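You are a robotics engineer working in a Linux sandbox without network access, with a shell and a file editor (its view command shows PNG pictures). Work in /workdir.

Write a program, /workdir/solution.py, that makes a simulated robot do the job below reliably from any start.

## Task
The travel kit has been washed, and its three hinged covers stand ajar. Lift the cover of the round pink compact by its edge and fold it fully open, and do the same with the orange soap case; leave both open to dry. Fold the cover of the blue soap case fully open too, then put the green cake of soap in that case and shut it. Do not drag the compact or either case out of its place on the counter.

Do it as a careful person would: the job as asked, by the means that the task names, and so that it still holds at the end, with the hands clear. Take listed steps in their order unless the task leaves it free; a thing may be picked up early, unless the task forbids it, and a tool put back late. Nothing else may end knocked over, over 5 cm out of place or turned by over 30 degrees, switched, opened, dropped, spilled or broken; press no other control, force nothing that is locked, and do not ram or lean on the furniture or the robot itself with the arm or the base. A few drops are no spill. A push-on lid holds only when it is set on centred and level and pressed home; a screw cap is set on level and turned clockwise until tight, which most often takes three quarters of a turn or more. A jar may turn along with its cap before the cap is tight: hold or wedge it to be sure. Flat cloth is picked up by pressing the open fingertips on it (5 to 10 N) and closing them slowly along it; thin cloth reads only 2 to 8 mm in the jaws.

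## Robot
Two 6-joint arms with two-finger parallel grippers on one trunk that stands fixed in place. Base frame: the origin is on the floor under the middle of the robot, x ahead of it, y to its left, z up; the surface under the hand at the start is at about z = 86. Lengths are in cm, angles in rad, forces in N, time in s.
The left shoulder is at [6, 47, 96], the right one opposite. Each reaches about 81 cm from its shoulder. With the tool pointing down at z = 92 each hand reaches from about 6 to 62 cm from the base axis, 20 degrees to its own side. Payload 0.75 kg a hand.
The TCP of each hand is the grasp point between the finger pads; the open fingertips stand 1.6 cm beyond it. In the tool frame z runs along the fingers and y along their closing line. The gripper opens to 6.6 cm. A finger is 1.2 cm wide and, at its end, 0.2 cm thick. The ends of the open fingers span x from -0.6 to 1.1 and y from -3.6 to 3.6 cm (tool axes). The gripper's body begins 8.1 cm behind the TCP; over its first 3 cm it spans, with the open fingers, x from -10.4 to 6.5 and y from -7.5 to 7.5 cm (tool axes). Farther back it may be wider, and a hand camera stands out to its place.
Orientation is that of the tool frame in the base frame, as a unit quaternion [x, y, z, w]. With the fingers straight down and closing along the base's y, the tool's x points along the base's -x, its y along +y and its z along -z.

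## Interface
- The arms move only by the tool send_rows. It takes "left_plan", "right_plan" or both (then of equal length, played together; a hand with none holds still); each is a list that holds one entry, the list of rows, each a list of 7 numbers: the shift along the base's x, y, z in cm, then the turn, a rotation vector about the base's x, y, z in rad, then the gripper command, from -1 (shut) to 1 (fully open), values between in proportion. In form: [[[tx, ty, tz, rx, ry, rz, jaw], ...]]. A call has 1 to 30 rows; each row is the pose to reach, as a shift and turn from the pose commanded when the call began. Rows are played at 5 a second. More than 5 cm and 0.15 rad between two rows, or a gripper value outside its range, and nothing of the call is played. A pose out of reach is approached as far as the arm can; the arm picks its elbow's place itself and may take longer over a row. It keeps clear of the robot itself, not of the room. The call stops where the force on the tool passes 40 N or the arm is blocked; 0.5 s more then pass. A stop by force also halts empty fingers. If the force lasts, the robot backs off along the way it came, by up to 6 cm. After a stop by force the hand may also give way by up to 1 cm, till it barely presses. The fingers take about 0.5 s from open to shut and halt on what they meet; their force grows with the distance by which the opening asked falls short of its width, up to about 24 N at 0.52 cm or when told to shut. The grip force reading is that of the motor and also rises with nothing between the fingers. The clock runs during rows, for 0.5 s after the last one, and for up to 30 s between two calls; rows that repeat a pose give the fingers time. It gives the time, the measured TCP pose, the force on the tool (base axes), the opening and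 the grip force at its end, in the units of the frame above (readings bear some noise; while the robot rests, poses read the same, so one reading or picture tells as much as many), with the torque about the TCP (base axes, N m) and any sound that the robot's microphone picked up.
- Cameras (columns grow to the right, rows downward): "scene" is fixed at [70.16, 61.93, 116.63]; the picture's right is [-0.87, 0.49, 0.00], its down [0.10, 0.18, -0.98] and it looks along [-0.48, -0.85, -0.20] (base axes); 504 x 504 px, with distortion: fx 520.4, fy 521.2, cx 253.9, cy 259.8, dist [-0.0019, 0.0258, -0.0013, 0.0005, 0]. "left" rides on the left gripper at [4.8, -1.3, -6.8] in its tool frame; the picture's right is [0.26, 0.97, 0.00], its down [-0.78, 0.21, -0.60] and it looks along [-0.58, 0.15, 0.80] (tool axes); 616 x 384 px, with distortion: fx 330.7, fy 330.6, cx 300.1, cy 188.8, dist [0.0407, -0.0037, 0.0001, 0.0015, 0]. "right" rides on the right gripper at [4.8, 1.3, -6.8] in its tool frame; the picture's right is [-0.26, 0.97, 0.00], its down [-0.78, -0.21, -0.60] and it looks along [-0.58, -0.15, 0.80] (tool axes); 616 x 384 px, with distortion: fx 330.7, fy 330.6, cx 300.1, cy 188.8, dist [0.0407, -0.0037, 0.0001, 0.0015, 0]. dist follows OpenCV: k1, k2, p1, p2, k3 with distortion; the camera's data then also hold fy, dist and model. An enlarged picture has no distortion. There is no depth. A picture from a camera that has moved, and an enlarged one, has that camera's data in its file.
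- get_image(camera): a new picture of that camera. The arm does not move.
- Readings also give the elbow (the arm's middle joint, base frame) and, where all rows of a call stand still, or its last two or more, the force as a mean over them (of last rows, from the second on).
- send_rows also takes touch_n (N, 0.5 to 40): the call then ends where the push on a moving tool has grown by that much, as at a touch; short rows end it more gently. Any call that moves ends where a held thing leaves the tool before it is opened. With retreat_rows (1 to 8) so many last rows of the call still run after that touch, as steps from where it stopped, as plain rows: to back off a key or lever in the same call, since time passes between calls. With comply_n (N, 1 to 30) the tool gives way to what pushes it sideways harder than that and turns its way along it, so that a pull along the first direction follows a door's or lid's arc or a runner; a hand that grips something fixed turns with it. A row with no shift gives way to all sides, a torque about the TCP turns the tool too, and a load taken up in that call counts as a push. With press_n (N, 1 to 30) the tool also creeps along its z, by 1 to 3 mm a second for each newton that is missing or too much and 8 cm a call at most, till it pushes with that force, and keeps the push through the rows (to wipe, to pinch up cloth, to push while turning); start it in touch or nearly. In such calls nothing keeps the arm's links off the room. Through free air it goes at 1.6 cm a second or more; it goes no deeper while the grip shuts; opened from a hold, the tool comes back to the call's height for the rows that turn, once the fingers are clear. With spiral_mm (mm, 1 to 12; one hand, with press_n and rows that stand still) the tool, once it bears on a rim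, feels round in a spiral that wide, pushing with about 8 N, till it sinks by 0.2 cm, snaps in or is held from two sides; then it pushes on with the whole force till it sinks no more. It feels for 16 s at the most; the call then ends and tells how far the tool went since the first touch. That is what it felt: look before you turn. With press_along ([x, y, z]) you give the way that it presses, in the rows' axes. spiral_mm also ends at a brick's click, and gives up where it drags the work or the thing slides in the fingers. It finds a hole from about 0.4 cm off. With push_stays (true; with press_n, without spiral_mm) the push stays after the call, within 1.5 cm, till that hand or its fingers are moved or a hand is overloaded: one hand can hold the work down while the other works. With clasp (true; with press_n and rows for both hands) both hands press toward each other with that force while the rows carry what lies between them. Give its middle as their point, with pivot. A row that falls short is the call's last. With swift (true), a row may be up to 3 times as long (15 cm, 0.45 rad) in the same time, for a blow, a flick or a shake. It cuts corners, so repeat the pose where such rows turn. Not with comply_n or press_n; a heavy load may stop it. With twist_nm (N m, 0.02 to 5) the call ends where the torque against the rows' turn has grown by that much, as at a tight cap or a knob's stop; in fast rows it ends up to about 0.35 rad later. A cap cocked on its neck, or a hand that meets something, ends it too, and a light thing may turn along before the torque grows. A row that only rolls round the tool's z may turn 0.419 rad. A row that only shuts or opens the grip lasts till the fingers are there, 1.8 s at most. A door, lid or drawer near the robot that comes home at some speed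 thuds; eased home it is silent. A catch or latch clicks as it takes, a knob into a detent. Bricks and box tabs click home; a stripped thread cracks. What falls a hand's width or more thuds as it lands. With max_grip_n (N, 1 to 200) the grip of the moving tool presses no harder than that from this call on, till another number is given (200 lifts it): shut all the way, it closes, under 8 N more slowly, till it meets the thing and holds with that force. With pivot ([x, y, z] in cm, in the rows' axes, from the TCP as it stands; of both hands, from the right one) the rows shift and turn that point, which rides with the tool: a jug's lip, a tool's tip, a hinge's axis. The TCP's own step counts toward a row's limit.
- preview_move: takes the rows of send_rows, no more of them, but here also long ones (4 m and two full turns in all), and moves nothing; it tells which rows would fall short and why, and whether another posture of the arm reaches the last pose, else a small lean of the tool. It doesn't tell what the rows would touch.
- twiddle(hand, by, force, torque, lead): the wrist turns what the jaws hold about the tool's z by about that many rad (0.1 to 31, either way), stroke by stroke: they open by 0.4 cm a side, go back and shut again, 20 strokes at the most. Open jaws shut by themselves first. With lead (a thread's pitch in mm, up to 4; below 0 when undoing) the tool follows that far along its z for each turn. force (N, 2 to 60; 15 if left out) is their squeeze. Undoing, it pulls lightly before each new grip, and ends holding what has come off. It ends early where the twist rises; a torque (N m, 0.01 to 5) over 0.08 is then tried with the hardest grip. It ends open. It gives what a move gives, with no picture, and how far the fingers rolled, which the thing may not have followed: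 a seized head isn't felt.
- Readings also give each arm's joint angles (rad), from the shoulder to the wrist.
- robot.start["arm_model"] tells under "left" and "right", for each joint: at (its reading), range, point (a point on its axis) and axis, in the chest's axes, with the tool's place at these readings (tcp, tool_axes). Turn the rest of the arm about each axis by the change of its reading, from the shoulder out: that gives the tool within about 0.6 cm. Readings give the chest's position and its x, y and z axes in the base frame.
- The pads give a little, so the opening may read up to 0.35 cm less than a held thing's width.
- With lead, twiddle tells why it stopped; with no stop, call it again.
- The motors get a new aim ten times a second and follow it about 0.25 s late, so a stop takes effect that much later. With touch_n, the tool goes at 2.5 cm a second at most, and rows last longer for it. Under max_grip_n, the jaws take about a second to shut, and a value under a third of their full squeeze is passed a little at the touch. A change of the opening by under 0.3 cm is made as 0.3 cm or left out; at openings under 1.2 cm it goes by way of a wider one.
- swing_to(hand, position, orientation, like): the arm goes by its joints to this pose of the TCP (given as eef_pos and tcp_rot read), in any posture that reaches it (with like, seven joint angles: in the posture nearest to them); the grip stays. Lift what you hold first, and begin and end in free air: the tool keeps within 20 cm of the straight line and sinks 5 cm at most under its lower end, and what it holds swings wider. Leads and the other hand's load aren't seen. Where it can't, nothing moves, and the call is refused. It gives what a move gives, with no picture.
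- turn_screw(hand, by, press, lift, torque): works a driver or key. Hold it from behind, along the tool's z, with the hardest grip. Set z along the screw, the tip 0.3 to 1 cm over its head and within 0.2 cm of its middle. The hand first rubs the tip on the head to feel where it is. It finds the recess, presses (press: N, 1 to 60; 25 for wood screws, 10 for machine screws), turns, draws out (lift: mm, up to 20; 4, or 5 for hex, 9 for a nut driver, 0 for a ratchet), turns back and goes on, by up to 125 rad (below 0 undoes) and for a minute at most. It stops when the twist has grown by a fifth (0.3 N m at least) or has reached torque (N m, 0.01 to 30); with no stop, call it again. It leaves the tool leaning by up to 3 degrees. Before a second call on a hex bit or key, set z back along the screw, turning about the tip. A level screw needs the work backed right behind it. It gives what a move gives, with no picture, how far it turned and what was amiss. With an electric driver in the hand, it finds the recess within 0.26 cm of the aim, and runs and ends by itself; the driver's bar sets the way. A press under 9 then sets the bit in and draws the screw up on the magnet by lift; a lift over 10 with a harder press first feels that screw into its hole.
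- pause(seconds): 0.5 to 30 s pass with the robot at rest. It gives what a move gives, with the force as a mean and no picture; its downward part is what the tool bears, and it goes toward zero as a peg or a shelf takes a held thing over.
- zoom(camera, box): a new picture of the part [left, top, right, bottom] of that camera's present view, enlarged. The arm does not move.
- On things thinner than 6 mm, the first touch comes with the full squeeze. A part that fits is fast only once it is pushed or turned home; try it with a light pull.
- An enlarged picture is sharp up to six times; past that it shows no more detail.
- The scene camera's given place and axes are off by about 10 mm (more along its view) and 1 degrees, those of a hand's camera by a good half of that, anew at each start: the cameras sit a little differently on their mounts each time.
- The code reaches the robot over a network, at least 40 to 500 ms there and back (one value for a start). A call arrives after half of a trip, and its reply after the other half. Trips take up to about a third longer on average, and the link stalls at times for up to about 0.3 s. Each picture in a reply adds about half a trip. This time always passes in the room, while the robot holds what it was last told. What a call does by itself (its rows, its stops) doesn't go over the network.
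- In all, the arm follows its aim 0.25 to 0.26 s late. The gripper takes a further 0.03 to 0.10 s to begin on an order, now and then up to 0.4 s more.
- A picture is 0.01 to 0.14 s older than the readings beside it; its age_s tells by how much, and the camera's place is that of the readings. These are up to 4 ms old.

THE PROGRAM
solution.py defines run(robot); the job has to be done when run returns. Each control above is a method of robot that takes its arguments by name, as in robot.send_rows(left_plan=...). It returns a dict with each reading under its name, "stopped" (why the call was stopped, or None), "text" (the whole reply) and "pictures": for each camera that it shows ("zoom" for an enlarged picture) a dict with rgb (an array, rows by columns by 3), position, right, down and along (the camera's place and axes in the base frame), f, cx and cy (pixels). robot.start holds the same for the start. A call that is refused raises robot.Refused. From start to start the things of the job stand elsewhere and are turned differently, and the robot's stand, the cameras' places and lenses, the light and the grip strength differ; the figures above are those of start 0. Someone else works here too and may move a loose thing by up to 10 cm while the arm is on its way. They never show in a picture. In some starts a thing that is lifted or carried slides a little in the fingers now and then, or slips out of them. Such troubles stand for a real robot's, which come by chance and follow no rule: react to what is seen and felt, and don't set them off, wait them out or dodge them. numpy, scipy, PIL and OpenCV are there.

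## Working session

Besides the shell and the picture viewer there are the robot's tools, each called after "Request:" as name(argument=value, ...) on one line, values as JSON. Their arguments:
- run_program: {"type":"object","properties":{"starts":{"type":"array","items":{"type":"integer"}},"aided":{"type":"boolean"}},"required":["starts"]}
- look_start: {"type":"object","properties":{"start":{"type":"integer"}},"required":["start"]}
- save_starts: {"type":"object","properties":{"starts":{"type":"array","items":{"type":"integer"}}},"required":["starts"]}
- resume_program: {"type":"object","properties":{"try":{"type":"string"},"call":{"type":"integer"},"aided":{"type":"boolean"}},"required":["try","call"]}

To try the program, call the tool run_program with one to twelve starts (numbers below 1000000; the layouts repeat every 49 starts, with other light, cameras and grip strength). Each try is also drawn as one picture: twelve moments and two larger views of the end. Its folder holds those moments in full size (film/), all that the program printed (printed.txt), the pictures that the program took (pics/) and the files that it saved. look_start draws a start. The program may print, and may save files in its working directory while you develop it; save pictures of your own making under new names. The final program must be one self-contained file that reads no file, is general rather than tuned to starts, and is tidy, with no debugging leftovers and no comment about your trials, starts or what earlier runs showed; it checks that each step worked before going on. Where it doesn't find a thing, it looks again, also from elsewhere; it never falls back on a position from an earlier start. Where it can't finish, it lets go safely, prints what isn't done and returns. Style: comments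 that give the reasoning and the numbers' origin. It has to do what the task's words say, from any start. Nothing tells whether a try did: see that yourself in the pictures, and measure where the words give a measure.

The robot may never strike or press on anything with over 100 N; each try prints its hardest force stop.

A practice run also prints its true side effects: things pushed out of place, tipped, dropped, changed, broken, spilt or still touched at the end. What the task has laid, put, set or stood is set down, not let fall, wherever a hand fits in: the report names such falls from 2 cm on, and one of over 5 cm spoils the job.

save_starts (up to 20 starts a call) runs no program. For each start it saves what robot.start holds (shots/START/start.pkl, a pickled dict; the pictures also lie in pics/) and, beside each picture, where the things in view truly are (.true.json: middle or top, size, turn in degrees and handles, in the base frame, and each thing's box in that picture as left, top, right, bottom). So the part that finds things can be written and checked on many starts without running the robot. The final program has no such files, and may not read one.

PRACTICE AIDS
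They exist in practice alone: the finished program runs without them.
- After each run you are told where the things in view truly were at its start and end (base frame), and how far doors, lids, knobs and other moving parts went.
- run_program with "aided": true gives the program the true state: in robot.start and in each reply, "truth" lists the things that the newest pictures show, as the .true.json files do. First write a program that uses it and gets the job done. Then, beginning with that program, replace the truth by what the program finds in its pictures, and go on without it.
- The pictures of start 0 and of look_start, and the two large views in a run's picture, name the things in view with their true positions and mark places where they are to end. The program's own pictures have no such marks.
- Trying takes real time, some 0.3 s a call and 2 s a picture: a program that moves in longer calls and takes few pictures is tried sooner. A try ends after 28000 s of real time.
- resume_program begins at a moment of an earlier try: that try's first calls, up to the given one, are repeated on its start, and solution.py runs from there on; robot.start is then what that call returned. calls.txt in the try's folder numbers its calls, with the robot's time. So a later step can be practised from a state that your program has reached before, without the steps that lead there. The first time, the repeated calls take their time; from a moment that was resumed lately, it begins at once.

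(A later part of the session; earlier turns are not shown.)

```bash
cd /workdir && cat src/30_vision.py src/40_world.py
```

```text
# ---------------------------------------------------------------- pictures
# Things are measured by fitting their outline to the edge of their colour.

def inside(polygon, pixels, margin):
    """Which pixels lie in a convex polygon (in cv2.convexHull's order) or within a margin of it."""
    edge = np.roll(polygon, -1, 0) - polygon
    normal = np.c_[edge[:, 1], -edge[:, 0]] / (np.linalg.norm(edge, axis=1)[:, None] + 1e-9)
    return (pixels @ normal.T - (polygon * normal).sum(1)).max(1) < margin


def along_normals(image, pixels, normals, steps):
    where = pixels[:, None] + steps[None, :, None] * normals[:, None]
    return map_coordinates(image, [where[..., 1], where[..., 0]], order=1, mode="nearest")


def box_sums(profiles, width):
    """Means of the `width` samples up to, and of those after, each sample of the profiles' middle."""
    total = np.cumsum(profiles, 1)
    return ((total[:, width:-width] - total[:, :-2 * width]) / width,
            (total[:, 2 * width:] - total[:, width:-width]) / width)


def peak(values, index):
    """Offset of the peaks at `index` in each row, from a parabola through their neighbours."""
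    rows, index = np.arange(len(values)), np.clip(index, 1, values.shape[1] - 2)
    before, top, after = values[rows, index - 1], values[rows, index], values[rows, index + 1]
    return np.clip(0.5 * (before - after) / np.minimum(before - 2 * top + after, -1e-6), -1, 1)


def robust_step(slopes, offsets, scale, information, start):
    """The change of the parameters that best moves an outline by `offsets` pixels, under a prior
    centred on zero. Offsets far over `scale` count little. Also gives the outline's information."""
    step = np.zeros(len(start))
    for _ in range(6):
        # Neighbouring samples err alike, so each counts as if it were four times as uncertain.
        weights = 1 / (1 + ((offsets - slopes @ step) / scale) ** 2) / (2 * scale) ** 2
        gained = slopes.T @ (slopes * weights[:, None])
        step = np.linalg.solve(gained + information, slopes.T @ (weights * offsets) - information @ start)
    return step, gained


class View:
    """A picture of a hand camera. `place` and `axes` are set to the best known camera pose."""

    def __init__(self, picture, side, gap):
        self.side, self.gap = side, gap
        self.focal = np.array([picture["f"], picture.get("fy", picture["f"])])
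        self.centre = np.array([picture["cx"], picture["cy"]])
        self.distortion = picture.get("dist", np.zeros(5))
        place, mount = camera_mount(side)
        tool = axes(np.array(picture["right"]), np.array(picture["down"])) @ mount.T
        self.joints = inverse(side, np.array(picture["position"]) - tool @ place, tool)
        self.place, self.axes = place, mount

        # The counter is grey, so the nearly grey pixels give the colour cast.
        image = cv2.GaussianBlur(picture["rgb"].astype(np.float32), (0, 0), 0.7)
        some = image[::4, ::4].reshape(-1, 3)
        top = some.max(1)
        grey = some[(top > 50) & (top < 235) & (top - some.min(1) < 0.3 * top)]
        if len(grey) > 100:
            image /= np.median(grey / grey.mean(1, keepdims=True), axis=0).astype(np.float32)
        self.channels = red, green, blue = cv2.split(image)
        a, b = red - (green + blue) / 2, 0.866 * (green - blue)
        self.value = image.max(2)
        self.hue = np.degrees(np.arctan2(b, a))
        self.saturation = np.hypot(a, b) / (self.value + 12)  # the 12 keeps dark noise colourless
        self.free = np.ones(self.value.shape, np.uint8)
        self.colours = {}

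    def colour(self, thing):
        """How strongly each pixel has the thing's colour."""
        if thing not in self.colours:
            off = np.abs((self.hue - thing.hue + 180) % 360 - 180)
            self.colours[thing] = self.saturation * np.clip((thing.hue_width + 12 - off) / 12, 0, 1)
        return self.colours[thing]

    def pixels(self, points):
        local = (points - self.place) @ self.axes
        flat = local[:, :2] / np.maximum(local[:, 2:], 0.3)
        r2 = np.minimum((flat ** 2).sum(1, keepdims=True), 2.5)
        k1, k2, p1, p2, _ = self.distortion
        skew = 2 * flat[:, :1] * flat[:, 1:] * [p1, p2] + (r2 + 2 * flat ** 2) * [p2, p1]
        return (flat * (1 + k1 * r2 + k2 * r2 ** 2) + skew) * self.focal + self.centre

    def ground(self, pixel, height):
        """The point at this height that a pixel shows, or None above the horizon."""
        ray = self.axes @ np.r_[(pixel - self.centre) / self.focal, 1]
        return self.place + ray * (height - self.place[2]) / ray[2] if ray[2] < -0.15 else None

    def hull(self, solid):
        return cv2.convexHull(self.pixels(solid).astype(np.float32))[:, 0]

    def hide(self, solids):
        """Mark what lies behind these convex solids as unseen."""
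        for solid in solids:
            polygon = np.round(self.hull(solid)).astype(np.int32)
            cv2.fillConvexPoly(self.free, polygon, 0)
            cv2.polylines(self.free, [polygon], True, 0, 9)

    def sees(self, pixels):
        size = np.array(self.free.shape[::-1])
        column, row = np.clip(np.round(pixels), 0, size - 1).astype(int).T
        return ((pixels > 4) & (pixels < size - 5)).all(1) & (self.free[row, column] > 0)

    def outline(self, solids):
        """Points every 4 pixels on the joint outline of convex solids, with outward normals in
        the picture and the number of their solid."""
        corners = [self.pixels(solid) for solid in solids]
        hulls = [cv2.convexHull(c.astype(np.float32), returnPoints=False)[:, 0] for c in corners]
        found = []
        for k, (solid, corner, first) in enumerate(zip(solids, corners, hulls)):
            second = np.roll(first, -1)
            edge = corner[second] - corner[first]
            length = np.linalg.norm(edge, axis=1) + 1e-9
            run = np.r_[0, np.cumsum(length)]
            at = np.linspace(0, run[-1], int(np.clip(run[-1] / 4, 4, 500)), endpoint=False) + 1e-6
            i = np.searchsorted(run, at) - 1
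            share = ((at - run[i]) / length[i])[:, None]
            points = solid[first[i]] * (1 - share) + solid[second[i]] * share
            keep = np.ones(len(at), bool)
            for other in set(range(len(solids))) - {k}:
                keep &= ~inside(corners[other][hulls[other]], self.pixels(points), 2.5)
            found.append(np.c_[points, edge[i, 1] / length[i], -edge[i, 0] / length[i], np.full(len(at), k)][keep])
        found = np.vstack(found)
        return found[:, :3], found[:, 3:5], found[:, 5]

    def slopes(self, points, normals, motions):
        """Pixels that outline points move along their normals, for a unit of each motion."""
        now = self.pixels(points)
        return np.array([((self.pixels(points + 1e-4 * m) - now) * normals).sum(1) / 1e-4 for m in motions]).T

    def colour_edges(self, thing, pixels, normals, reach):
        """Where along the normals the thing's colour ends, and whether it does so at all."""
        steps = np.arange(-reach - 3, reach + 3.1, 0.5)
        inner, outer = box_sums(along_normals(self.colour(thing), pixels, normals, steps), 5)
        drop = (inner - outer) / (inner + 0.15) * (inner > thing.saturation) * (outer < 0.7 * inner)
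        drop *= 1 - 0.3 * (steps[5:-5] / (reach + 1)) ** 2  # of two edges, rather the nearer
        # Hue is blurred more than brightness: the steepest change nearby is the exact edge.
        rgb = np.stack([along_normals(channel, pixels, normals, steps) for channel in self.channels], -1)
        steep = np.linalg.norm(np.gradient(rgb, axis=1), axis=2)
        best = (steep * (np.abs(np.arange(len(steps)) - drop.argmax(1)[:, None] - 5.5) <= 3)).argmax(1)
        return steps[best] + 0.5 * peak(steep, best), drop.max(1) > 0.2


def rigid_motions(points, origin):
    return [*np.eye(3), *[np.cross(axis, points - origin) for axis in np.eye(3)]]


class Fit:
    """A thing's outline fitted to a view. `change` is how the thing appears moved from the frame
    (origin, heading) and cover angle that were expected: shift, turn vector, cover angle."""

    def __init__(self, view, thing, origin, heading, angle, spread, reaches=(14, 10, 7, 4, 3, 3)):
        self.change, self.gained, self.quality, self.seen = np.zeros(7), np.zeros((7, 7)), 0.0, 0.0
        prior = np.linalg.inv(spread)
        for reach in reaches:
            place, frame = origin + self.change[:3], turn(self.change[3:6]) @ heading
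            self.solids = [solid @ frame.T + place for solid in thing.solids(angle + self.change[6])]
            points, normals, part = view.outline(self.solids)
            pixels = view.pixels(points)
            visible = view.sees(pixels)
            if visible.sum() < 20:
                self.quality = 0.0
                return
            points, normals, part, pixels = points[visible], normals[visible], part[visible], pixels[visible]
            offsets, found = view.colour_edges(thing, pixels, normals, reach)
            swing = np.cross(frame[:, 1], points - place - frame @ thing.shape.hinge) * (part > 0)[:, None]
            slopes = view.slopes(points, normals, rigid_motions(points, place) + [swing])
            step, self.gained = robust_step(slopes[found], offsets[found], reach / 5, prior, self.change)
            self.change += step
            # Quality: the share of the visible outline that lies on an edge, to about a pixel.
            self.quality = np.mean(found * np.exp(-0.5 * ((offsets - slopes @ step) / 1.0) ** 2))
            self.seen = visible.mean()


def guess_poses(view, thing, angles):
    """Likely poses of a thing in a view: for each patch of its colour, those headings and cover
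    angles whose outline has that colour just inside it and not just outside."""
    mask = ((view.colour(thing) > thing.saturation) & (view.free > 0)).astype(np.uint8)
    _, _, stats, _ = cv2.connectedComponentsWithStats(cv2.morphologyEx(mask, cv2.MORPH_CLOSE, np.ones((5, 5))))
    guesses = []
    for left, top, width, height, area in sorted(stats[1:].tolist(), key=lambda s: -s[4])[:5]:
        middle = np.array([left + width / 2, top + height / 2])
        spot = view.ground(middle, COUNTER + 2.5)
        if spot is None:
            continue
        per_cm = view.focal[0] / max((spot - view.place) @ view.axes[:, 2], 5)
        if not 8 < area / per_cm ** 2 < 220:  # cm2: from the compact's rim to an open case
            continue
        # A window of 24 cm round the patch, at 4 pixels a cm.
        scale = 4 / per_cm
        warp = np.c_[np.eye(2) * scale, 48 - middle * scale]
        window = cv2.warpAffine(cv2.GaussianBlur(mask.astype(np.float32), (0, 0), 0.4 / scale), warp, (96, 96))
        ranked = []
        for heading in np.arange(0, 360 if thing.shape.cover else 180, 15) * DEG:
            for angle in angles:
                hulls = [view.hull(solid @ about_z(heading).T + [*spot[:2], COUNTER]) * scale
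                         for solid in thing.solids(angle)[:2]]
                corner = (np.vstack(hulls).min(0) + np.vstack(hulls).max(0)) / 2 - 36
                shape = np.zeros((72, 72), np.float32)
                for hull in hulls:
                    cv2.fillConvexPoly(shape, np.round((hull - corner) * 8).astype(np.int32), 1, shift=3)
                band = shape - cv2.blur(shape, (7, 7))
                _, match, _, at = cv2.minMaxLoc(cv2.matchTemplate(window, band, cv2.TM_CCORR))
                shift = (np.array(at) - warp[:, 2] - corner) / scale
                moved = view.ground(middle + shift, COUNTER + 2.5)
                if moved is not None:
                    ranked.append((match / np.linalg.norm(band), np.r_[moved[:2], heading, angle]))
        chosen = []
        for _, pose in sorted(ranked, key=lambda r: -r[0]):
            if len(chosen) < 5 and all(np.abs(wrap(pose[2:] - other[2:])).max() > 25 * DEG for other in chosen):
                chosen.append(pose)
        guesses += chosen
    return guesses


# The last 4 cm of a finger as the hand camera sees it: tip and back corners in the tool frame.
FINGER_END = np.array([[x, y, z] for z, xs, ys in ((1.6, (0.69, -0.3), (0.02, 0.17)), (-2.4, (1.5, -1.72), (0.4, 1.9)))
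                       for x in xs for y in ys])


def fit_fingers(view, spread):
    """The camera's error on its mount (shift, turn vector), from the dark fingers' outline.
    Also gives its information and the share of the outline that fits."""
    light = np.clip(view.value / np.median(view.value[:200, 230:390]), 0, 0.8)
    place, mount = camera_mount(view.side)
    error, prior = np.zeros(6), np.linalg.inv(spread)
    for reach in (50, 40, 25, 15, 8, 5, 3, 3):
        view.place, view.axes = place + error[:3], turn(error[3:]) @ mount
        points, normals, _ = view.outline(both_fingers(FINGER_END, view.gap))
        keep = (points[:, 2] > -1.3) & view.sees(view.pixels(points))
        points, normals = points[keep], normals[keep]
        width = int(max(3, 0.6 * reach))
        steps = np.arange(-reach - width / 2, reach + width / 2 + 0.1, 0.5)
        inner, outer = box_sums(along_normals(light, view.pixels(points), normals, steps), width)
        best, found = (outer - inner).argmax(1), (outer - inner).max(1) > 0.06
        offsets = steps[best + width] + 0.25 + 0.5 * peak(outer - inner, best)
        slopes = -view.slopes(points, normals, rigid_motions(points, view.place))
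        step, gained = robust_step(slopes[found], offsets[found], reach / 5, prior, error)
        error += step
    return error, gained, np.mean(found & (np.abs(offsets) < 1))


# ---------------------------------------------------------------- what is known
# The hands are not where their readings say. One Kalman filter therefore estimates, from all
# pictures, the things' poses together with each arm's errors: six joint offsets, the shift (3)
# and tilt (2) of its foot, and the shift (3) and turn (3) of its camera on the mount.

ARM_SPREAD = np.r_[np.array([0.8, 1, 1, 2.5, 2.5, 2.5]) * DEG, [0.4] * 3, [0.5 * DEG] * 2, [0.6] * 3, [0.5 * DEG] * 3]
# What that model leaves unexplained in one picture: shift, turn, cover angle.
VIEW_NOISE = np.diag(np.r_[[0.08] * 3, [0.4 * DEG] * 3, 0.7 * DEG] ** 2)
NEW_SPREAD = np.array([2.0, 2.0, 15 * DEG, 15 * DEG])  # of a pose that was only guessed
POSE_PARTS = [0, 1, 5, 6]  # where a pose's four numbers stand among those of a Fit
GOOD_FIT = 0.55  # right fits reach 0.6 to 0.95


class World:
    def __init__(self):
        # Hue (degrees), its width and the least saturation, from pictures under many lights.
        self.compact = Thing("the pink compact", Compact, 338, 22, 0.10)
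        self.orange = Thing("the orange case", Case, 27, 16, 0.20)
        self.blue = Thing("the blue case", Case, 221, 16, 0.20)
        self.soap = Thing("the soap", Soap, 135, 12, 0.12)
        self.things = [self.compact, self.orange, self.blue, self.soap]
        self.state = np.zeros(50)
        self.spread = np.diag(np.r_[ARM_SPREAD, ARM_SPREAD, np.tile(NEW_SPREAD, 4)] ** 2)
        self.slot = {"left": slice(0, 17), "right": slice(17, 34)}
        self.slot.update({thing: slice(34 + 4 * k, 38 + 4 * k) for k, thing in enumerate(self.things)})

    def tool_pose(self, side, q, errors=None):
        """The true pose of the TCP at these joint readings."""
        errors = self.state[self.slot[side]] if errors is None else errors
        place, tool = forward(side, q + errors[:6])
        tilt = turn([*errors[9:11], 0])
        return tilt @ (place - shoulder(side)) + shoulder(side) + errors[6:9], tilt @ tool

    def joints(self, side, place, tool):
        """The joint readings at which the TCP truly has this pose."""
        errors = self.state[self.slot[side]]
        tilt = turn([*errors[9:11], 0])
        place = (place - shoulder(side) - errors[6:9]) @ tilt + shoulder(side)
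        return inverse(side, place, tilt.T @ tool) - errors[:6]

    def camera_pose(self, side, q, errors=None):
        errors = self.state[self.slot[side]] if errors is None else errors
        place, tool = self.tool_pose(side, q, errors)
        offset, mount = camera_mount(side)
        return place + tool @ (offset + errors[11:14]), tool @ turn(errors[14:]) @ mount

    def set_camera(self, view):
        """Give a view its best known camera pose, and mask its fingers."""
        view.place, view.axes = self.camera_pose(view.side, view.joints)
        place, tool = self.tool_pose(view.side, view.joints)
        view.free[:] = 1
        view.hide([finger @ tool.T + place for finger in both_fingers(finger_points(np.array([0, 6.0]), 2), view.gap)])

    def update(self, effect, noise, change, gained):
        """Take in a fit that had `effect @ spread @ effect.T + noise` as its prior."""
        prior = np.linalg.inv(effect @ self.spread @ effect.T + noise)
        gain = self.spread @ effect.T @ prior
        self.state += gain @ change
        self.spread -= gain @ (np.linalg.inv(prior) - np.linalg.inv(prior + gained)) @ gain.T
        for thing in self.things:
            if thing.pose is not None:
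                thing.pose = self.state[self.slot[thing]].copy()

    def learn_mount(self, view):
        """Calibrate a camera on its fingers, before any thing was measured with it."""
        effect = np.eye(len(self.state))[self.slot[view.side]][11:]
        noise = np.diag(np.r_[[0.05] * 3, [0.2 * DEG] * 3] ** 2)
        error, gained, quality = fit_fingers(view, effect @ self.spread @ effect.T + noise)
        if quality > 0.7:
            self.update(effect, noise, error - effect @ self.state, gained)
        return quality > 0.7

    def reset(self, thing, pose, spread=NEW_SPREAD):
        """Forget all about a thing but this rough pose."""
        slot = self.slot[thing]
        thing.pose = self.state[slot] = np.array(pose, float)
        self.spread[slot, :] = self.spread[:, slot] = 0
        self.spread[slot, slot] = np.diag(spread ** 2)

    def arm_effect(self, view, origin):
        """How each of the arm's errors makes a thing at `origin` appear shifted and turned."""
        effect = np.zeros((7, len(self.state)))
        slot = self.slot[view.side]
        for k, nudge in enumerate(np.eye(17) * 1e-4):
            place, frame = self.camera_pose(view.side, view.joints, self.state[slot] + nudge)
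            back = view.axes @ frame.T
            effect[:6, slot.start + k] = np.r_[back @ (origin - place) + view.place - origin, turn_vector(back)] / 1e-4
        return effect

    def track(self, view, thing):
        """Refine a thing's pose if the view shows it where it was believed to be."""
        origin, heading = thing.frame()
        effect = self.arm_effect(view, origin)
        effect[POSE_PARTS, self.slot[thing]] = np.eye(4)
        spread = effect @ self.spread @ effect.T + VIEW_NOISE
        fit = Fit(view, thing, origin, heading, thing.pose[3], spread)
        # 30 is far out for a chi-square of seven numbers: the thing has moved, or this is not it.
        if fit.quality < GOOD_FIT or fit.seen < 0.5 or fit.change @ np.linalg.solve(spread, fit.change) > 30:
            return None
        self.update(effect, VIEW_NOISE, fit.change, fit.gained)
        self.set_camera(view)
        return fit

    def fit_free(self, view, thing, pose, spread):
        """Fit a thing near a supposed pose without learning from it. Gives the fit and the pose."""
        origin, heading = thing.frame(pose)
        effect = self.arm_effect(view, origin)
        own = np.zeros((7, 4))
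        own[POSE_PARTS, range(4)] = spread
        whole = effect @ self.spread @ effect.T + VIEW_NOISE + own @ own.T
        fit = Fit(view, thing, origin, heading, pose[3], whole)
        scaled = np.linalg.solve(whole, fit.change)
        if fit.change @ scaled > 30:
            fit.quality = 0.0
        return fit, pose + spread * (own.T @ scaled)

    def candidates(self, view, thing):
        """Fits of a thing anywhere in a view, with their poses."""
        angles = np.arange(0, thing.shape.full_open + 0.1, 16 * DEG)
        found = [self.fit_free(view, thing, pose, NEW_SPREAD) for pose in guess_poses(view, thing, angles)]
        return [(fit, pose) for fit, pose in found if fit.seen > 0.5]

    def find(self, views, thing):
        """Search views for a thing. Each candidate is tried in all of them, since one view alone
        can mistake which way a cover faces, or take clutter of a like colour for the thing."""
        for view in views:
            self.set_camera(view)
        found = sorted((c for view in views for c in self.candidates(view, thing)), key=lambda c: -c[0].quality)
        tried = []
        for fit, pose in found:
            if fit.quality < GOOD_FIT or len(tried) == 8:
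                break
            if any(np.all(np.abs(np.r_[pose[:2] - other[:2], wrap(pose[2:] - other[2:])]) < NEW_SPREAD)
                   for _, other in tried):
                continue
            fits = [self.fit_free(view, thing, pose, NEW_SPREAD / 2)[0] for view in views]
            tried.append((sum(f.seen ** 2 * (f.quality - 0.5) for f in fits if f.seen > 0.5), pose))
        if not tried or max(score for score, _ in tried) <= 0:
            return False
        self.reset(thing, max(tried, key=lambda t: t[0])[1])
        tracked = False
        for view in views:
            self.set_camera(view)
            tracked |= self.track(view, thing) is not None
        return tracked
```

```bash
cd /workdir && cat src/50_arm.py src/60_open.py src/70_job.py
```

```text
# ---------------------------------------------------------------- moving an arm

TRAVEL_HEIGHT = COUNTER + 18  # the hand travels above the tallest clutter, a jug of 14.5 cm


class Blocked(Exception):
    """A move was stopped before its end."""


def hand_points(gap):
    return np.vstack([*both_fingers(FINGER, gap), HAND_BODY])


def joint_lag(q):
    """Where friction and weight leave each joint (rad off its command) after it has moved
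    backward (first row) and forward (second row). The shoulder's share grows with the reach."""
    reach = UPPER_ARM * np.sin(q[1] + CRANK) + FOREARM * np.sin(q[1] + q[2])
    return np.array([[0.17, 0.055 * reach, 0.8, 0.25, 0.25, 0.2], [-0.19, 0.3, -0.2, -0.25, -0.25, -0.2]]) * DEG


class Arm:
    """Moves one arm along paths of joint readings, commanding ahead by each joint's lag."""

    def __init__(self, robot, world, side):
        self.robot, self.world, self.side = robot, world, side
        self.read(robot.start)
        self.opening = FULL_GAP  # as commanded
        self.command = self.aim = self.q
        self.forwards = np.zeros(6, int)  # the way that each joint last moved
        self.extra_lag = np.zeros((2, 6))
        self.in_step = False  # whether self.command is what the robot holds

    def read(self, reply):
        self.reply = reply
        self.q = np.delete(reply[self.side + "_joint angles"], 2)  # the third reading is a dummy
        self.gap = reply[self.side + "_finger_gap"]

    def pose(self):
        return self.world.tool_pose(self.side, self.q)

    def joints(self, place, tool):
        return self.world.joints(self.side, place, tool)

    def lowest(self, q):
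        place, tool = self.world.tool_pose(self.side, q)
        return place[2] + np.min(hand_points(self.opening) @ tool[2])

    def send(self, steps, **options):
        """Play (joint command, opening) rows. The robot takes them relative to its last command."""
        place, tool = forward(self.side, self.command)
        rows = []
        for q, opening in steps:
            to_place, to_tool = forward(self.side, q)
            rows.append([*(to_place - place), *turn_vector(to_tool @ tool.T), 2 * opening / FULL_GAP - 1])
        self.read(self.robot.send_rows(**{self.side + "_plan": [np.array(rows).tolist()]}, **options))
        self.command, self.opening = steps[-1]
        if self.reply["stopped"]:
            self.command = self.aim = self.q
            self.in_step = False
            raise Blocked(self.reply["stopped"])

    def rows_between(self, q0, q1, pace):
        """Rows needed at `pace` cm a row; a row may turn the tool by 0.15 rad at most."""
        place0, tool0 = forward(self.side, q0)
        place1, tool1 = forward(self.side, q0 + (q1 - q0) / 100)
        return max(1, int(np.ceil(100 * max(np.linalg.norm(place1 - place0) / pace,
                                            np.linalg.norm(turn_vector(tool1 @ tool0.T)) / 0.11))))

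    def follow(self, path, openings=None, pace=3.0, hold=1, touching=False, **options):
        """Go through these postures, the fingers through these openings."""
        steps, command, opening = [], self.command, self.opening
        for goal, goal_opening in zip(path, [self.opening] * len(path) if openings is None else openings):
            start, start_opening = self.aim, opening
            count = max(self.rows_between(start, goal, pace), self.rows_between(goal, start, pace))
            for share in np.arange(1, count + 1) / count:
                aim = start + share * (goal - start)
                self.forwards = np.where(np.abs(goal - start) > 0.03 * DEG, goal > start, self.forwards).astype(int)
                target = aim - (joint_lag(aim) + self.extra_lag)[self.forwards, range(6)]
                opening = start_opening + share * (goal_opening - start_opening)
                parts = self.rows_between(command, target, 4.5)
                steps += [(command + (target - command) * (k + 1) / parts, opening) for k in range(parts)]
                command = target
            self.aim = goal
        steps += steps[-1:] * hold
        for first in range(0, len(steps), 18):  # 18 rows turn the tool by well under half a turn
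            self.send(steps[first:first + 18], **options)
        if not touching:
            missed = self.q - self.aim
            self.extra_lag[self.forwards, range(6)] += 0.6 * np.clip(missed, -0.6 * DEG, 0.6 * DEG)

    def line(self, place, tool, pace=1.5, **options):
        """Move the TCP straight to a pose."""
        start, start_tool = self.world.tool_pose(self.side, self.aim)
        swing = turn_vector(tool @ start_tool.T)
        count = int(max(np.linalg.norm(place - start) / 1.5, np.linalg.norm(swing) / 0.1)) + 1
        path = [self.joints(start + share * (place - start), turn(share * swing) @ start_tool)
                for share in np.arange(1, count + 1) / count]
        if joint_margin(np.array(path)) < -0.1:
            raise Blocked("a straight move leaves the arm's reach")
        self.follow(path, pace=pace, **options)

    def settle(self, tolerance=0.12):
        """Correct what is left between the aim and the readings."""
        goal = self.aim
        for _ in range(3):
            if np.linalg.norm(forward(self.side, self.q)[0] - forward(self.side, goal)[0]) < tolerance:
                break
            self.aim = np.where(np.abs(goal - self.q) > 0.07 * DEG, self.q, goal)
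            self.follow([goal])

    def set_opening(self, opening, **options):
        self.send([(self.command, opening)] * 3, **options)

    def raised(self, q, height):
        """The posture with the shoulder swung up till the whole hand is above this height."""
        q = q.copy()
        while self.lowest(q) < height and q[1] > -1.2:
            q[1] -= 0.02
        return q

    def travel(self, goal):
        """Go to a posture by a way that passes over everything on the counter."""
        if not self.in_step:
            # Only a swing gives the robot an absolute command; a short one upward is harmless.
            q = np.clip(self.raised(self.q - [0, 0.05, 0, 0, 0, 0], TRAVEL_HEIGHT), JOINT_LOW, JOINT_HIGH)
            place, tool = forward(self.side, q)
            self.read(self.robot.swing_to(hand=self.side, position=place.tolist(), like=np.insert(q, 2, 0).tolist(),
                                          orientation=Rotation.from_matrix(tool).as_quat().tolist()))
            self.command, self.aim, self.in_step = q, self.q, not self.reply["stopped"]
        for extra in range(0, 30, 2):
            ends = [self.raised(q, TRAVEL_HEIGHT + extra) for q in (self.aim, goal)]
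            way = list(np.linspace(*ends, 12))
            if min(self.lowest(q) for q in way) >= TRAVEL_HEIGHT:
                break
        self.follow([ends[0], *np.linspace(*ends, 4)[1:], goal], hold=2)

    def look(self):
        picture = self.robot.get_image(camera=self.side)["pictures"][self.side]
        view = View(picture, self.side, FULL_GAP if self.opening == FULL_GAP else self.gap)
        self.world.set_camera(view)
        return view

    def viewpoint(self, target, distance, tool):
        """The TCP's place for seeing `target` between the open fingers, with the tool held so."""
        offset, mount = camera_mount(self.side)
        return target - tool @ (offset + distance * unit(mount @ [0, -0.08, 1]))

    def look_down_on(self, target, distance, swing=0.0):
        """Take a picture of a spot from above, from the shoulder's side turned by `swing`."""
        heading = np.arctan2(*(target - shoulder(self.side))[1::-1]) + swing
        for lean in np.array([-8, 0, 8, 16, 24, 32]) * DEG:
            tool = about_z(heading) @ about_y(np.pi - lean)
            q = self.joints(self.viewpoint(target, distance, tool), tool)
            if joint_margin(q) > 0 and self.lowest(q) > COUNTER + 11:
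                self.travel(q)
                return self.look()
        return None

    def park(self):
        """Stand high in front of the own shoulder, out of the other arm's way."""
        self.travel(inverse(self.side, shoulder(self.side) + [22, 0, 19], about_y(np.pi)))


# ---------------------------------------------------------------- opening a cover
# The hinges are stiffer than the bases are heavy: a cover that is simply lifted tips its base.
# So one hand does both jobs. The shut fingers go in from the side; the lower one holds the base
# down by its rim, and the upper one lifts the cover by its edge as they spread. The hand rolls
# so that neither finger slides on what it touches, for a sliding finger would drag the base.

# Strokes: how far from the hinge the base is held and the cover is lifted, how far behind their
# tips the two fingers touch, and the greatest cover angle to go to. A case takes two strokes: its
# slit is only wide enough near the front, and from there the fingers cannot spread all the way.
STROKES = {Case: [(5.9, 5.55, 0.85, 2.0, 68 * DEG), (5.3, 4.3, 1.4, 3.4, np.pi)],
           Compact: [(4.7, 4.0, 0.0, 2.5, np.pi)]}
OVERSHOOT = 4 * DEG  # past the hinge's stop: the errors at the fingers amount to about that


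def spread_stroke(shape, stroke, flank, upper, toward):
    """Poses (place, tool axes, opening, cover angle) of a stroke in the thing's frame. `flank` is
    the side (+-y) that it works on, `upper` the finger (+-y) that lifts, and the hand stays as
    near as it can to the direction `toward` from the fingertips."""
    held, lifted, lower_back, upper_back, most = stroke
    if shape is Case:
        rim, edge_y = np.array([3.4 - held, flank * 4.8, 3.2]), flank * 5.0
    else:
        rim = np.array([3.5 - held, flank * np.sqrt(2.9 ** 2 - (3.5 - held) ** 2), 1.0])
        edge_y = flank * np.sqrt(3.5 ** 2 - (3.5 - lifted) ** 2)

    def edge(angle):
        return shape.hinge + about_y(angle) @ [-lifted, edge_y, 0]

    def contact(back, finger, opening):  # each finger touches with its outer edge nearest the hinge
        section = finger_section(back)
        return np.array([section[0 if upper * flank > 0 else 1], finger * (opening / 2 + section[3]), TIP - back])

    def span(opening):
        return contact(upper_back, upper, opening) - contact(lower_back, -upper, opening)

    angles, openings = np.arange(10, 160, 3) * DEG, np.linspace(0, FULL_GAP, 12)
    reached = np.interp([np.linalg.norm(span(o)) for o in openings], [np.linalg.norm(edge(a) - rim) for a in angles], angles)
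    last = np.interp(min(most, shape.full_open + OVERSHOOT), reached, openings)
    poses = []
    # The gripper cannot step by under 0.3 cm, nor stop between shut and 1.2 cm.
    for opening in np.r_[0, np.linspace(1.3, last, int((last - 1.3) / 0.4) + 1)]:
        angle = np.interp(opening, openings, reached)
        tool = axes(edge(angle) - rim, toward) @ axes(span(opening), -UP).T
        poses.append((rim - tool @ contact(lower_back, -upper, opening), tool, opening, angle))
    return poses


def free_room(world, place, tool, opening, but=()):
    """The hand's least distance from the things (but those named), and its body's from the counter."""
    points = hand_points(opening) @ tool.T + place
    others = [t.distance(points).min() for t in world.things if t.pose is not None and t not in but]
    return min(others + [points[-len(HAND_BODY):, 2].min() - COUNTER])


def shortfall(value, wanted):
    return max(0.0, 1 - value / wanted) ** 2


def plan_opening(world, arms, thing):
    """The arm and stroke that open a cover further with the most room to spare."""
    origin, heading = thing.frame()
    strokes = STROKES[thing.shape]
    stroke = next(s for s in strokes if s[4] > thing.pose[3] + 15 * DEG)
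    plans = []
    for flank in (1, -1):
        for upper in (1, -1):
            for bearing in np.arange(50, 125, 6) * DEG:
                toward = np.array([-np.cos(bearing), flank * np.sin(bearing), 0.8])
                local = spread_stroke(thing.shape, stroke, flank, upper, toward)
                poses = [(origin + heading @ place, heading @ tool, opening, angle) for place, tool, opening, angle in local]
                for arm in arms:
                    postures = np.array([arm.joints(place, tool) for place, tool, _, _ in poses])
                    margin = joint_margin(postures)
                    if margin < 0 or np.abs(np.diff(postures, axis=0)).max() > 0.8:
                        continue
                    room = min(free_room(world, *pose[:3], but=[thing]) for pose in poses[::3] + poses[1:3] + poses[-1:])
                    place, tool = poses[0][:2]
                    slit = thing.shape.cover_distance(
                        (np.vstack(both_fingers(FINGER, 0)) @ local[0][1].T + local[0][0] - thing.shape.hinge) @ about_y(thing.pose[3])).min()
                    if room > 0.7 and slit > 0.1:
                        cost = 2 * shortfall(room, 3.0) + shortfall(margin, 0.25) + shortfall(slit, 0.6) + 0.1 * (bearing - 1.3) ** 2
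                        plans.append((cost, arm, local, (flank, upper, bearing / DEG, room, slit, margin)))
    if not plans:
        raise GiveUp(f"no hand can get at the cover of {thing.name}")
    return min(plans, key=lambda p: p[0])[1:]


class Job:
    def __init__(self, robot):
        self.robot, self.world = robot, World()
        self.arms = [Arm(robot, self.world, side) for side in SIDES]

    def survey(self):
        """Calibrate the cameras and find all four things from six pictures of the counter."""
        views = []
        for arm in self.arms:
            arm.park()
        for arm in self.arms:
            near = -SIDES[arm.side]
            own = [arm.look_down_on(np.array([43, near * y, COUNTER]), 44) for y in (18, 1, -16)]
            any(self.world.learn_mount(view) for view in own)
            views += own
            arm.park()
        for thing in self.world.things:
            print(thing.name, self.world.find(views, thing))

    def measure(self, arm, thing, tool):
        """Measure a thing from close by, the tool held as it will be for the work."""
        target = thing.frame()[0] + 3 * UP
        for distance in (20, 23, 26, 30, 34):
            place = arm.viewpoint(target, distance, tool)
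            q = arm.joints(place, tool)
            if joint_margin(q) > 0 and free_room(self.world, place, tool, FULL_GAP) > 3:
                break
        arm.travel(q)
        view = arm.look()
        return self.world.track(view, thing) or self.world.find([view], thing)

    def spread(self, arm, thing, stroke):
        origin, heading = thing.frame()
        poses = [(origin + heading @ place, heading @ tool, opening) for place, tool, opening, _ in stroke]
        place, tool, _ = poses[0]
        arm.set_opening(0)
        arm.line(place - 4.5 * tool[:, 2] + 0.2 * UP, tool, pace=2.5)
        arm.line(place - 2.0 * tool[:, 2] + 0.2 * UP, tool)
        arm.settle()
        arm.line(place + 0.2 * UP, tool, pace=0.7)
        arm.line(place - 0.25 * UP, tool, touching=True)
        for place, tool, opening in poses[1:]:
            arm.follow([arm.joints(place - 0.25 * UP, tool)], [opening], touching=True)
        arm.follow([arm.joints(place, tool)], [opening - 0.8], touching=True)
        arm.line(place - 6 * tool[:, 2], tool)
        arm.set_opening(FULL_GAP)
        self.world.reset(thing, [*thing.pose[:3], min(stroke[-1][3], thing.shape.full_open)], NEW_SPREAD / 2)

    def open_cover(self, thing):
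        for _ in range(4):
            arm, stroke, info = plan_opening(self.world, self.arms, thing)
            print('plan', arm.side, np.round(info, 2))
            ok = self.measure(arm, thing, thing.frame()[1] @ stroke[0][1])
            self.spread(arm, thing, stroke)
            ok = self.measure(arm, thing, thing.frame()[1] @ stroke[0][1])
            if thing.pose[3] > thing.shape.full_open - 4 * DEG:
                break
        arm.park()
```

```bash
cd /workdir && cat dev.py exp.py tplan.py; ls runs runs/* | head -60
```

```text
# ======== development hooks
import pickle as _pk, time as _time
np.set_printoptions(precision=2, suppress=True, linewidth=200)
_LOG = []; _VIEWS = []; _T = {}; _N = [0]; _VERB = [False]; _JOB = []
def _truth_of(th):
    if th.pose is None or not _T.get('t'): return None
    nb = {Case: 'soap case', Compact: 'powder compact', Soap: 'cake of soap'}[th.shape]
    nl = {Case: 'soap case lid', Compact: 'compact lid', Soap: None}[th.shape]
    bs = [t for t in _T['t'] if t['name'] == nb]
    if not bs: return None
    b = min(bs, key=lambda t: np.hypot(*(np.array(t['centre'][:2]) - th.pose[:2])))
    ls = [t for t in _T['t'] if t['name'] == nl]
    a = min(ls, key=lambda t: np.linalg.norm(np.array(t['pivot']) - b['centre']))['now'] if ls else 0
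    return [*b['centre'], b['yaw'], b['tilt'], a]
class _Robot:
    def __init__(s, r): s.r = r; s.start = r.start; s.Refused = r.Refused; _T['t'] = r.start.get('truth')
    def __getattr__(s, n):
        def call(**k):
            r = getattr(s.r, n)(**k); _N[0] += 1
            if r.get('truth'): _T['t'] = r['truth']
            if n == 'get_image': _T['pic'] = r['pictures'][k['camera']]
            if r.get('stopped'): print('  #%d STOP' % _N[0], r['stopped'])
            snd = [l for l in r['text'].split('\n') if 'sound' in l.lower() or 'heard' in l.lower()]
            if snd: print('  #%d' % _N[0], snd)
            return r
        return call
_follow = Arm.follow
def _f(s, path, *a, **k):
    try: _follow(s, path, *a, **k)
    finally:
        _LOG.append((_N[0], s.side, s.aim.copy(), s.command.copy(), s.q.copy(), s.forwards.copy(), k.get('touching', False), s.extra_lag.copy()))
        if _VERB[0]:
            e = forward(s.side, s.q)[0] - forward(s.side, s.aim)[0]
            print('  #%d err' % _N[0], e, 'gap %.2f/%.2f' % (s.gap, s.opening), 'F', np.round(s.reply[s.side + '_wrist_force']), 'g%.0f' % s.reply[s.side + '_gripper_force'], [_truth_of(t) for t in _VERB[0]])
Arm.follow = _f
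_look = Arm.look
def _l(s):
    v = _look(s); v.n = _N[0]; _VIEWS.append(dict(n=_N[0], side=s.side, gap=v.gap, pic={**_T['pic'], 'rgb': None}, truth=_T['t'], state=s.world.state.copy(), poses=[t.pose for t in s.world.things])); v.rgb = _T['pic']['rgb']; v.k = len(_VIEWS) - 1
    return v
Arm.look = _l
_track = World.track
def _t(s, view, th):
    before = th.pose.copy(); f = _track(s, view, th)
    if view.k >= 6:
        print(' #%d view %d' % (view.n, view.k), th.name[4:], 'q %.2f seen %.2f' % (f.quality, f.seen) if f else 'LOST', 'est', np.r_[th.pose[:2], th.pose[2:] / DEG - [90, 0]], 'chg', f.change[:3] if f else '', 'true', _truth_of(th))
        im = np.ascontiguousarray(view.rgb[..., ::-1]); o, h = th.frame()
        for u in view.pixels(view.outline([x @ h.T + o for x in th.solids(th.pose[3])])[0]):
            if abs(u).max() < 2000: cv2.circle(im, tuple(np.round(u).astype(int)), 1, (0, 255, 255), -1)
        cv2.imwrite('ov%02d_%s.jpg' % (view.k, th.name.split()[1]), im)
    return f
World.track = _t
def _save():
    _pk.dump((_LOG, _VIEWS), open('log.pkl', 'wb'))
def run(robot):
    try:
        J = Job(_Robot(robot)); J.survey()
        for t in J.world.things: print(t.name, None if t.pose is None else np.r_[t.pose[:2], t.pose[2:]/DEG-[90,0]], _truth_of(t))
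        for t in (J.world.compact, J.world.orange):
            _VERB[0] = [t]
            J.open_cover(t)
    finally: _save()
import pickle,sys,time,glob
exec(''.join(open(f).read() for f in sorted(glob.glob('src/*.py'))))
np.set_printoptions(precision=2,suppress=True,linewidth=200)
L=pickle.load(open('layouts.pkl','rb'))
class R: start=pickle.load(open('shots/0/start.pkl','rb'))
for s in map(int,sys.argv[1:]):
    J=Job(R);W=J.world;o=L[s]
    for k,a in(('compact',50),('orange',29.8),('blue',29.8),('soap',0)): W.reset(getattr(W,k),[*o[k][:2],(o[k][2]+90)*DEG,a*DEG])
    for th in W.things[:3]:
        while th.pose[3]<th.shape.full_open:
            t=time.time()
            try: arm,st,info=plan_opening(W,J.arms,th)
            except GiveUp as e: print(s,e);break
            print(s,th.name,arm.side,np.round(info,2),len(st),np.array([st[0][3],st[-1][3]])/DEG,'%.1fs'%(time.time()-t));th.pose[3]=min(st[-1][3],th.shape.full_open)
runs:
004_start0
005_start0
006_start0
007_start0
007_start3
008_start0
009_start0
010_start0

runs/004_start0:
calls.txt
film
film.png
pics
printed.txt
solution.py

runs/005_start0:
calls.txt
film
film.png
pics
printed.txt
solution.py

runs/006_start0:
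calls.txt
film
film.png
pics
printed.txt
solution.py

runs/007_start0:
calls.txt
film
film.png
log.pkl
pics
printed.txt
solution.py

runs/007_start3:
calls.txt
film
film.png
log.pkl
pics
printed.txt
solution.py

runs/008_start0:
calls.txt
film
film.png
pics
printed.txt
solution.py
```

View /workdir/start0/pics/000_scene.png

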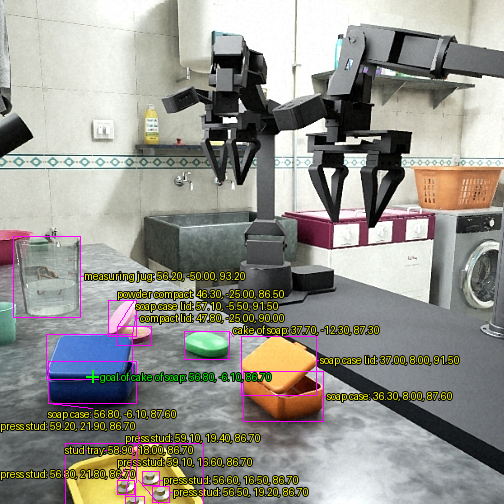

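```bash
cd /workdir && cat runs/010_start0/printed.txt | cut -c1-230; cat runs/010_start0/calls.txt | cut -c1-200 | head -50; cat lay.py; python3 -c "
import pickle
L=pickle.load(open('layouts.pkl','rb'));print(L[0])"
```

```text
numpy/_core/fromnumeric.py:3860: RuntimeWarning: Mean of empty slice.
  return _methods._mean(a, axis=axis, dtype=dtype,
numpy/_core/_methods.py:144: RuntimeWarning: invalid value encountered in scalar divide
  ret = ret.dtype.type(ret / rcount)
the pink compact True
the orange case True
the blue case True
the soap True
the pink compact [ 46.55 -25.68 270.44  49.26] [46.3, -25.0, 86.5, -90.0, 0, 50.0]
the orange case [ 36.44   7.49 -90.12  29.5 ] [56.8, -6.1, 87.6, -30.0, 0, 29.8]
the blue case [ 57.07  -6.7  -30.09  30.69] [56.8, -6.1, 87.6, -30.0, 0, 29.8]
the soap [ 37.81 -12.79 -71.81   0.  ] [37.7, -12.3, 87.3, 107.0, 0, 0]
plan right [-1.    1.   56.    3.11  0.34  0.5 ]
  #22 err [-0.16  0.16 -0.23] gap 6.61/6.60 F [-2.  1.  5.] g0 [[46.3, -25.0, 86.5, -90.0, 0, 50.0]]
 #23 view 6 pink compact q 0.84 seen 1.00 est [ 46.55 -25.39 270.09  49.05] chg [-0.57  0.45 -0.1 ] true [46.3, -25.0, 86.5, -90.0, 0, 50.0]
  #25 err [0.47 0.56 2.09] gap 0.00/0.00 F [-0.  6. 25.] g17 [[46.3, -25.0, 86.5, -90.0, 0, 50.0]]
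  #26 err [-0.15 -0.08 -0.35] gap 0.00/0.00 F [ 2. -1.  5.] g16 [[46.3, -25.0, 86.5, -90.0, 0, 50.0]]
  #27 err [ 0.2  -0.05  0.12] gap 0.00/0.00 F [-2. -1. -9.] g16 [[46.3, -25.0, 86.5, -90.0, 0, 50.0]]
  #28 err [-0.15  0.06 -0.  ] gap 0.00/0.00 F [18.  3. -4.] g16 [[46.3, -25.0, 86.5, -90.0, 0, 50.0]]
  #29 err [ 0.13 -0.38 -0.13] gap 0.00/0.00 F [-15.  -0.   0.] g16 [[46.3, -25.0, 86.5, -90.0, 0, 50.0]]
  #30 err [-0.07  0.06 -0.1 ] gap 0.00/0.00 F [ 1. -1.  5.] g17 [[46.3, -25.0, 86.5, -90.0, 0, 50.0]]
  #31 err [0.12 0.08 0.19] gap 0.00/0.00 F [ 5. -0.  8.] g16 [[46.3, -25.0, 86.5, -90.0, 0, 50.0]]
  #32 err [0.25 0.05 0.27] gap 1.29/1.30 F [15.  3. -2.] g0 [[46.1, -24.9, 86.5, -83.0, 0, 61.5]]
  #33 err [0.15 0.01 0.24] gap 1.65/1.73 F [14.  2. -3.] g0 [[46.0, -25.0, 86.5, -83.0, 0, 61.5]]
  #34 err [ 0.11 -0.08  0.23] gap 2.13/2.16 F [14.  3. -4.] g0 [[45.9, -25.0, 86.5, -83.0, 0, 64.2]]
  #35 err [ 0.08 -0.1   0.24] gap 2.52/2.58 F [12.  3. -4.] g0 [[45.9, -25.0, 86.5, -82.0, 0, 67.4]]
  #36 err [ 0.09 -0.18  0.17] gap 3.01/3.01 F [-16.  -1.   4.] g0 [[45.8, -25.1, 86.5, -80.0, 0, 72.2]]
  #37 err [ 0.11 -0.19  0.16] gap 3.39/3.44 F [-14.  -2.   2.] g0 [[45.9, -25.1, 86.5, -80.0, 0, 77.7]]
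  #38 err [ 0.14 -0.09  0.26] gap 3.88/3.87 F [-15.  -1.   1.] g0 [[45.9, -25.0, 86.5, -80.0, 0, 85.5]]
  #39 err [ 0.11 -0.04  0.17] gap 4.27/4.29 F [-16.  -2.   3.] g0 [[45.9, -25.0, 86.5, -80.0, 0, 92.2]]
  #40 err [ 0.09 -0.05  0.23] gap 4.69/4.72 F [-16.  -1.   2.] g0 [[45.9, -25.0, 86.5, -80.0, 0, 99.9]]
  #41 err [ 0.13 -0.04  0.2 ] gap 5.18/5.15 F [-17.  -1.   2.] g0 [[45.9, -25.0, 86.5, -80.0, 0, 113.9]]
  #42 err [ 0.1  -0.05  0.19] gap 5.56/5.58 F [-16.  -1.   2.] g0 [[45.9, -25.0, 86.5, -80.0, 1, 125.0]]
  #43 err [0.09 0.06 0.47] gap 5.92/6.01 F [-16.  -2.   4.] g0 [[46.1, -24.9, 86.8, -81.0, 6, 125.0]]
  #44 err [ 0.09 -0.09  0.16] gap 5.18/5.21 F [ 4.  2. -8.] g0 [[46.2, -25.1, 86.5, -78.0, 0, 125.0]]
  #45 err [0.04 0.14 0.02] gap 5.18/5.21 F [ -3.   2. -10.] g0 [[46.2, -25.1, 86.5, -78.0, 0, 125.0]]
  #47 err [-0.14 -0.06 -0.47] gap 6.58/6.60 F [-5. -2.  2.] g0 [[46.2, -25.1, 86.5, -78.0, 0, 125.0]]
 #48 view 7 pink compact q 0.85 seen 0.97 est [ 46.35 -25.54 281.97 121.43] chg [-0.2  -0.15  0.22] true [46.2, -25.1, 86.5, -78.0, 0, 125.0]
  #49 err [-0.21 -0.04  0.49] gap 6.58/6.60 F [  1.  -1. -10.] g0 [[46.2, -25.1, 86.5, -78.0, 0, 125.0]]
plan left [-1.    1.   50.    2.63  0.4   0.14]
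  #51 err [-0.14 -0.15 -0.15] gap 6.61/6.60 F [-5. 22. -2.] g0 [[36.3, 8.0, 87.6, -90.0, 0, 29.8]]
 #52 view 8 orange case q 0.69 seen 1.00 est [ 36.57   7.8  -90.16  28.96] chg [ 0.32  0.36 -0.07] true [36.3, 8.0, 87.6, -90.0, 0, 29.8]
Traceback (most recent call last):
  File "solution.py", line 1006, in run
    J.open_cover(t)
    ~~~~~~~~~~~~^^^
  File "solution.py", line 940, in open_cover
    self.spread(arm, thing, stroke)
    ~~~~~~~~~~~^^^^^^^^^^^^^^^^^^^^
  File "solution.py", line 923, in spread
    arm.line(place - 4.5 * tool[:, 2] + 0.2 * UP, tool, pace=2.5)
    ~~~~~~~~^^^^^^^^^^^^^^^^^^^^^^^^^^^^^^^^^^^^^^^^^^^^^^^^^^^^^
  File "solution.py", line 735, in line
    raise Blocked("a straight move leaves the arm's reach")
<run_path>.Blocked: a straight move leaves the arm's reach
1 0.9 s swing_to
2 5.2 s send_rows
3 6.3 s send_rows
4 7.2 s swing_to
5 11.0 s send_rows
6 14.3 s send_rows
7 14.5 s get_image
8 17.3 s send_rows
9 17.5 s get_image
10 20.3 s send_rows
11 20.5 s get_image
12 25.0 s send_rows
13 26.5 s send_rows
14 29.8 s send_rows
15 30.0 s get_image
16 32.9 s send_rows
17 33.0 s get_image
18 35.9 s send_rows
19 36.1 s get_image
20 40.5 s send_rows
21 42.0 s send_rows
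22 60.8 s send_rows
23 61.0 s get_image
24 62.8 s send_rows
25 64.9 s send_rows
26 66.2 s send_rows
27 67.3 s send_rows
28 68.4 s send_rows
29 69.5 s send_rows
30 71.2 s send_rows
31 72.3 s send_rows
32 74.0 s send_rows
33 75.1 s send_rows
34 76.2 s send_rows
35 77.3 s send_rows
36 78.5 s send_rows
37 79.5 s send_rows
38 80.7 s send_rows
39 81.8 s send_rows
40 82.8 s send_rows
41 84.0 s send_rows
42 85.1 s send_rows
43 86.2 s send_rows
44 87.3 s send_rows
45 89.8 s send_rows
46 91.1 s send_rows
47 95.4 s send_rows
48 95.6 s get_image
49 100.0 s send_rows
50 104.6 s send_rows
import json,pickle,os
import numpy as np
def things(s):
    th={}
    for c in ['scene','left','right']:
        for t in json.load(open(f'/workdir/shots/{s}/pics/000_{c}.true.json'))['things']:
            th[(t['name'],tuple(t['centre']))]=t
    return list(th.values())
def layout(s):
    T=things(s); o={}
    cl=[t for t in T if t['name']=='compact lid'][0]
    o['compact']=(cl['pivot'][0]-3.5,cl['pivot'][1],-90)
    for t in T:
        if t['name']=='soap case':
            k='orange' if abs(t['centre'][1]-o['compact'][1]-33)<0.2 and t['yaw']==-90 else 'blue'
            o[k]=(*t['centre'][:2],t['yaw'])
        if t['name']=='cake of soap': o['soap']=(*t['centre'][:2],t['yaw'])
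    o['other']=[(t['name'],t['centre'],t.get('size'),t.get('yaw')) for t in T if t['name'] not in('soap case','cake of soap','compact lid','soap case lid','powder compact','press stud')]
    return o
if __name__=='__main__':
    for s in range(49):
        o=layout(s); line=f'{s:2d}'
        for k in('compact','orange','blue','soap'):
            p=np.array(o[k][:2])
            dl=p-[6,47];dr=p-[6,-47]
            line+=f' | {k[0]} {np.hypot(*dl):.0f} {np.hypot(*dr):.0f}'
            if k=='blue':
                f=lambda d:(o[k][2]+90-np.degrees(np.arctan2(d[1],d[0]))+180)%360-180
                line+=f' hingedir rel L {f(dl):5.0f} R {f(dr):5.0f}'
        b=np.array(o['blue'][:2])
        line+=f" | b-o {np.linalg.norm(b-o['orange'][:2]):.1f} b-s {np.linalg.norm(b-o['soap'][:2]):.1f} b-c {np.linalg.norm(b-o['compact'][:2]):.1f} s-c {np.linalg.norm(np.array(o['soap'][:2])-o['compact'][:2]):.1f} s-o {np.linalg.norm(np.array(o['soap'][:2])-o['orange'][:2]):.1f}"
        print(line)
{'compact': (46.3, -25.0, -90), 'soap': (37.7, -12.3, 107.0), 'blue': (56.8, -6.1, -30.0), 'orange': (36.3, 8.0, -90.0), 'other': [('stud tray', [58.9, 18.0, 86.7], [12.0, 9.0, 1.4], -90.0), ('tailor chalk', [54.9, 30.9, 86.3], [3.7, 3.5, 0.7], 20.0), ('measuring jug', [56.2, -50.0, 93.2], [17.3, 12.0, 14.5], -60.0)]}
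```

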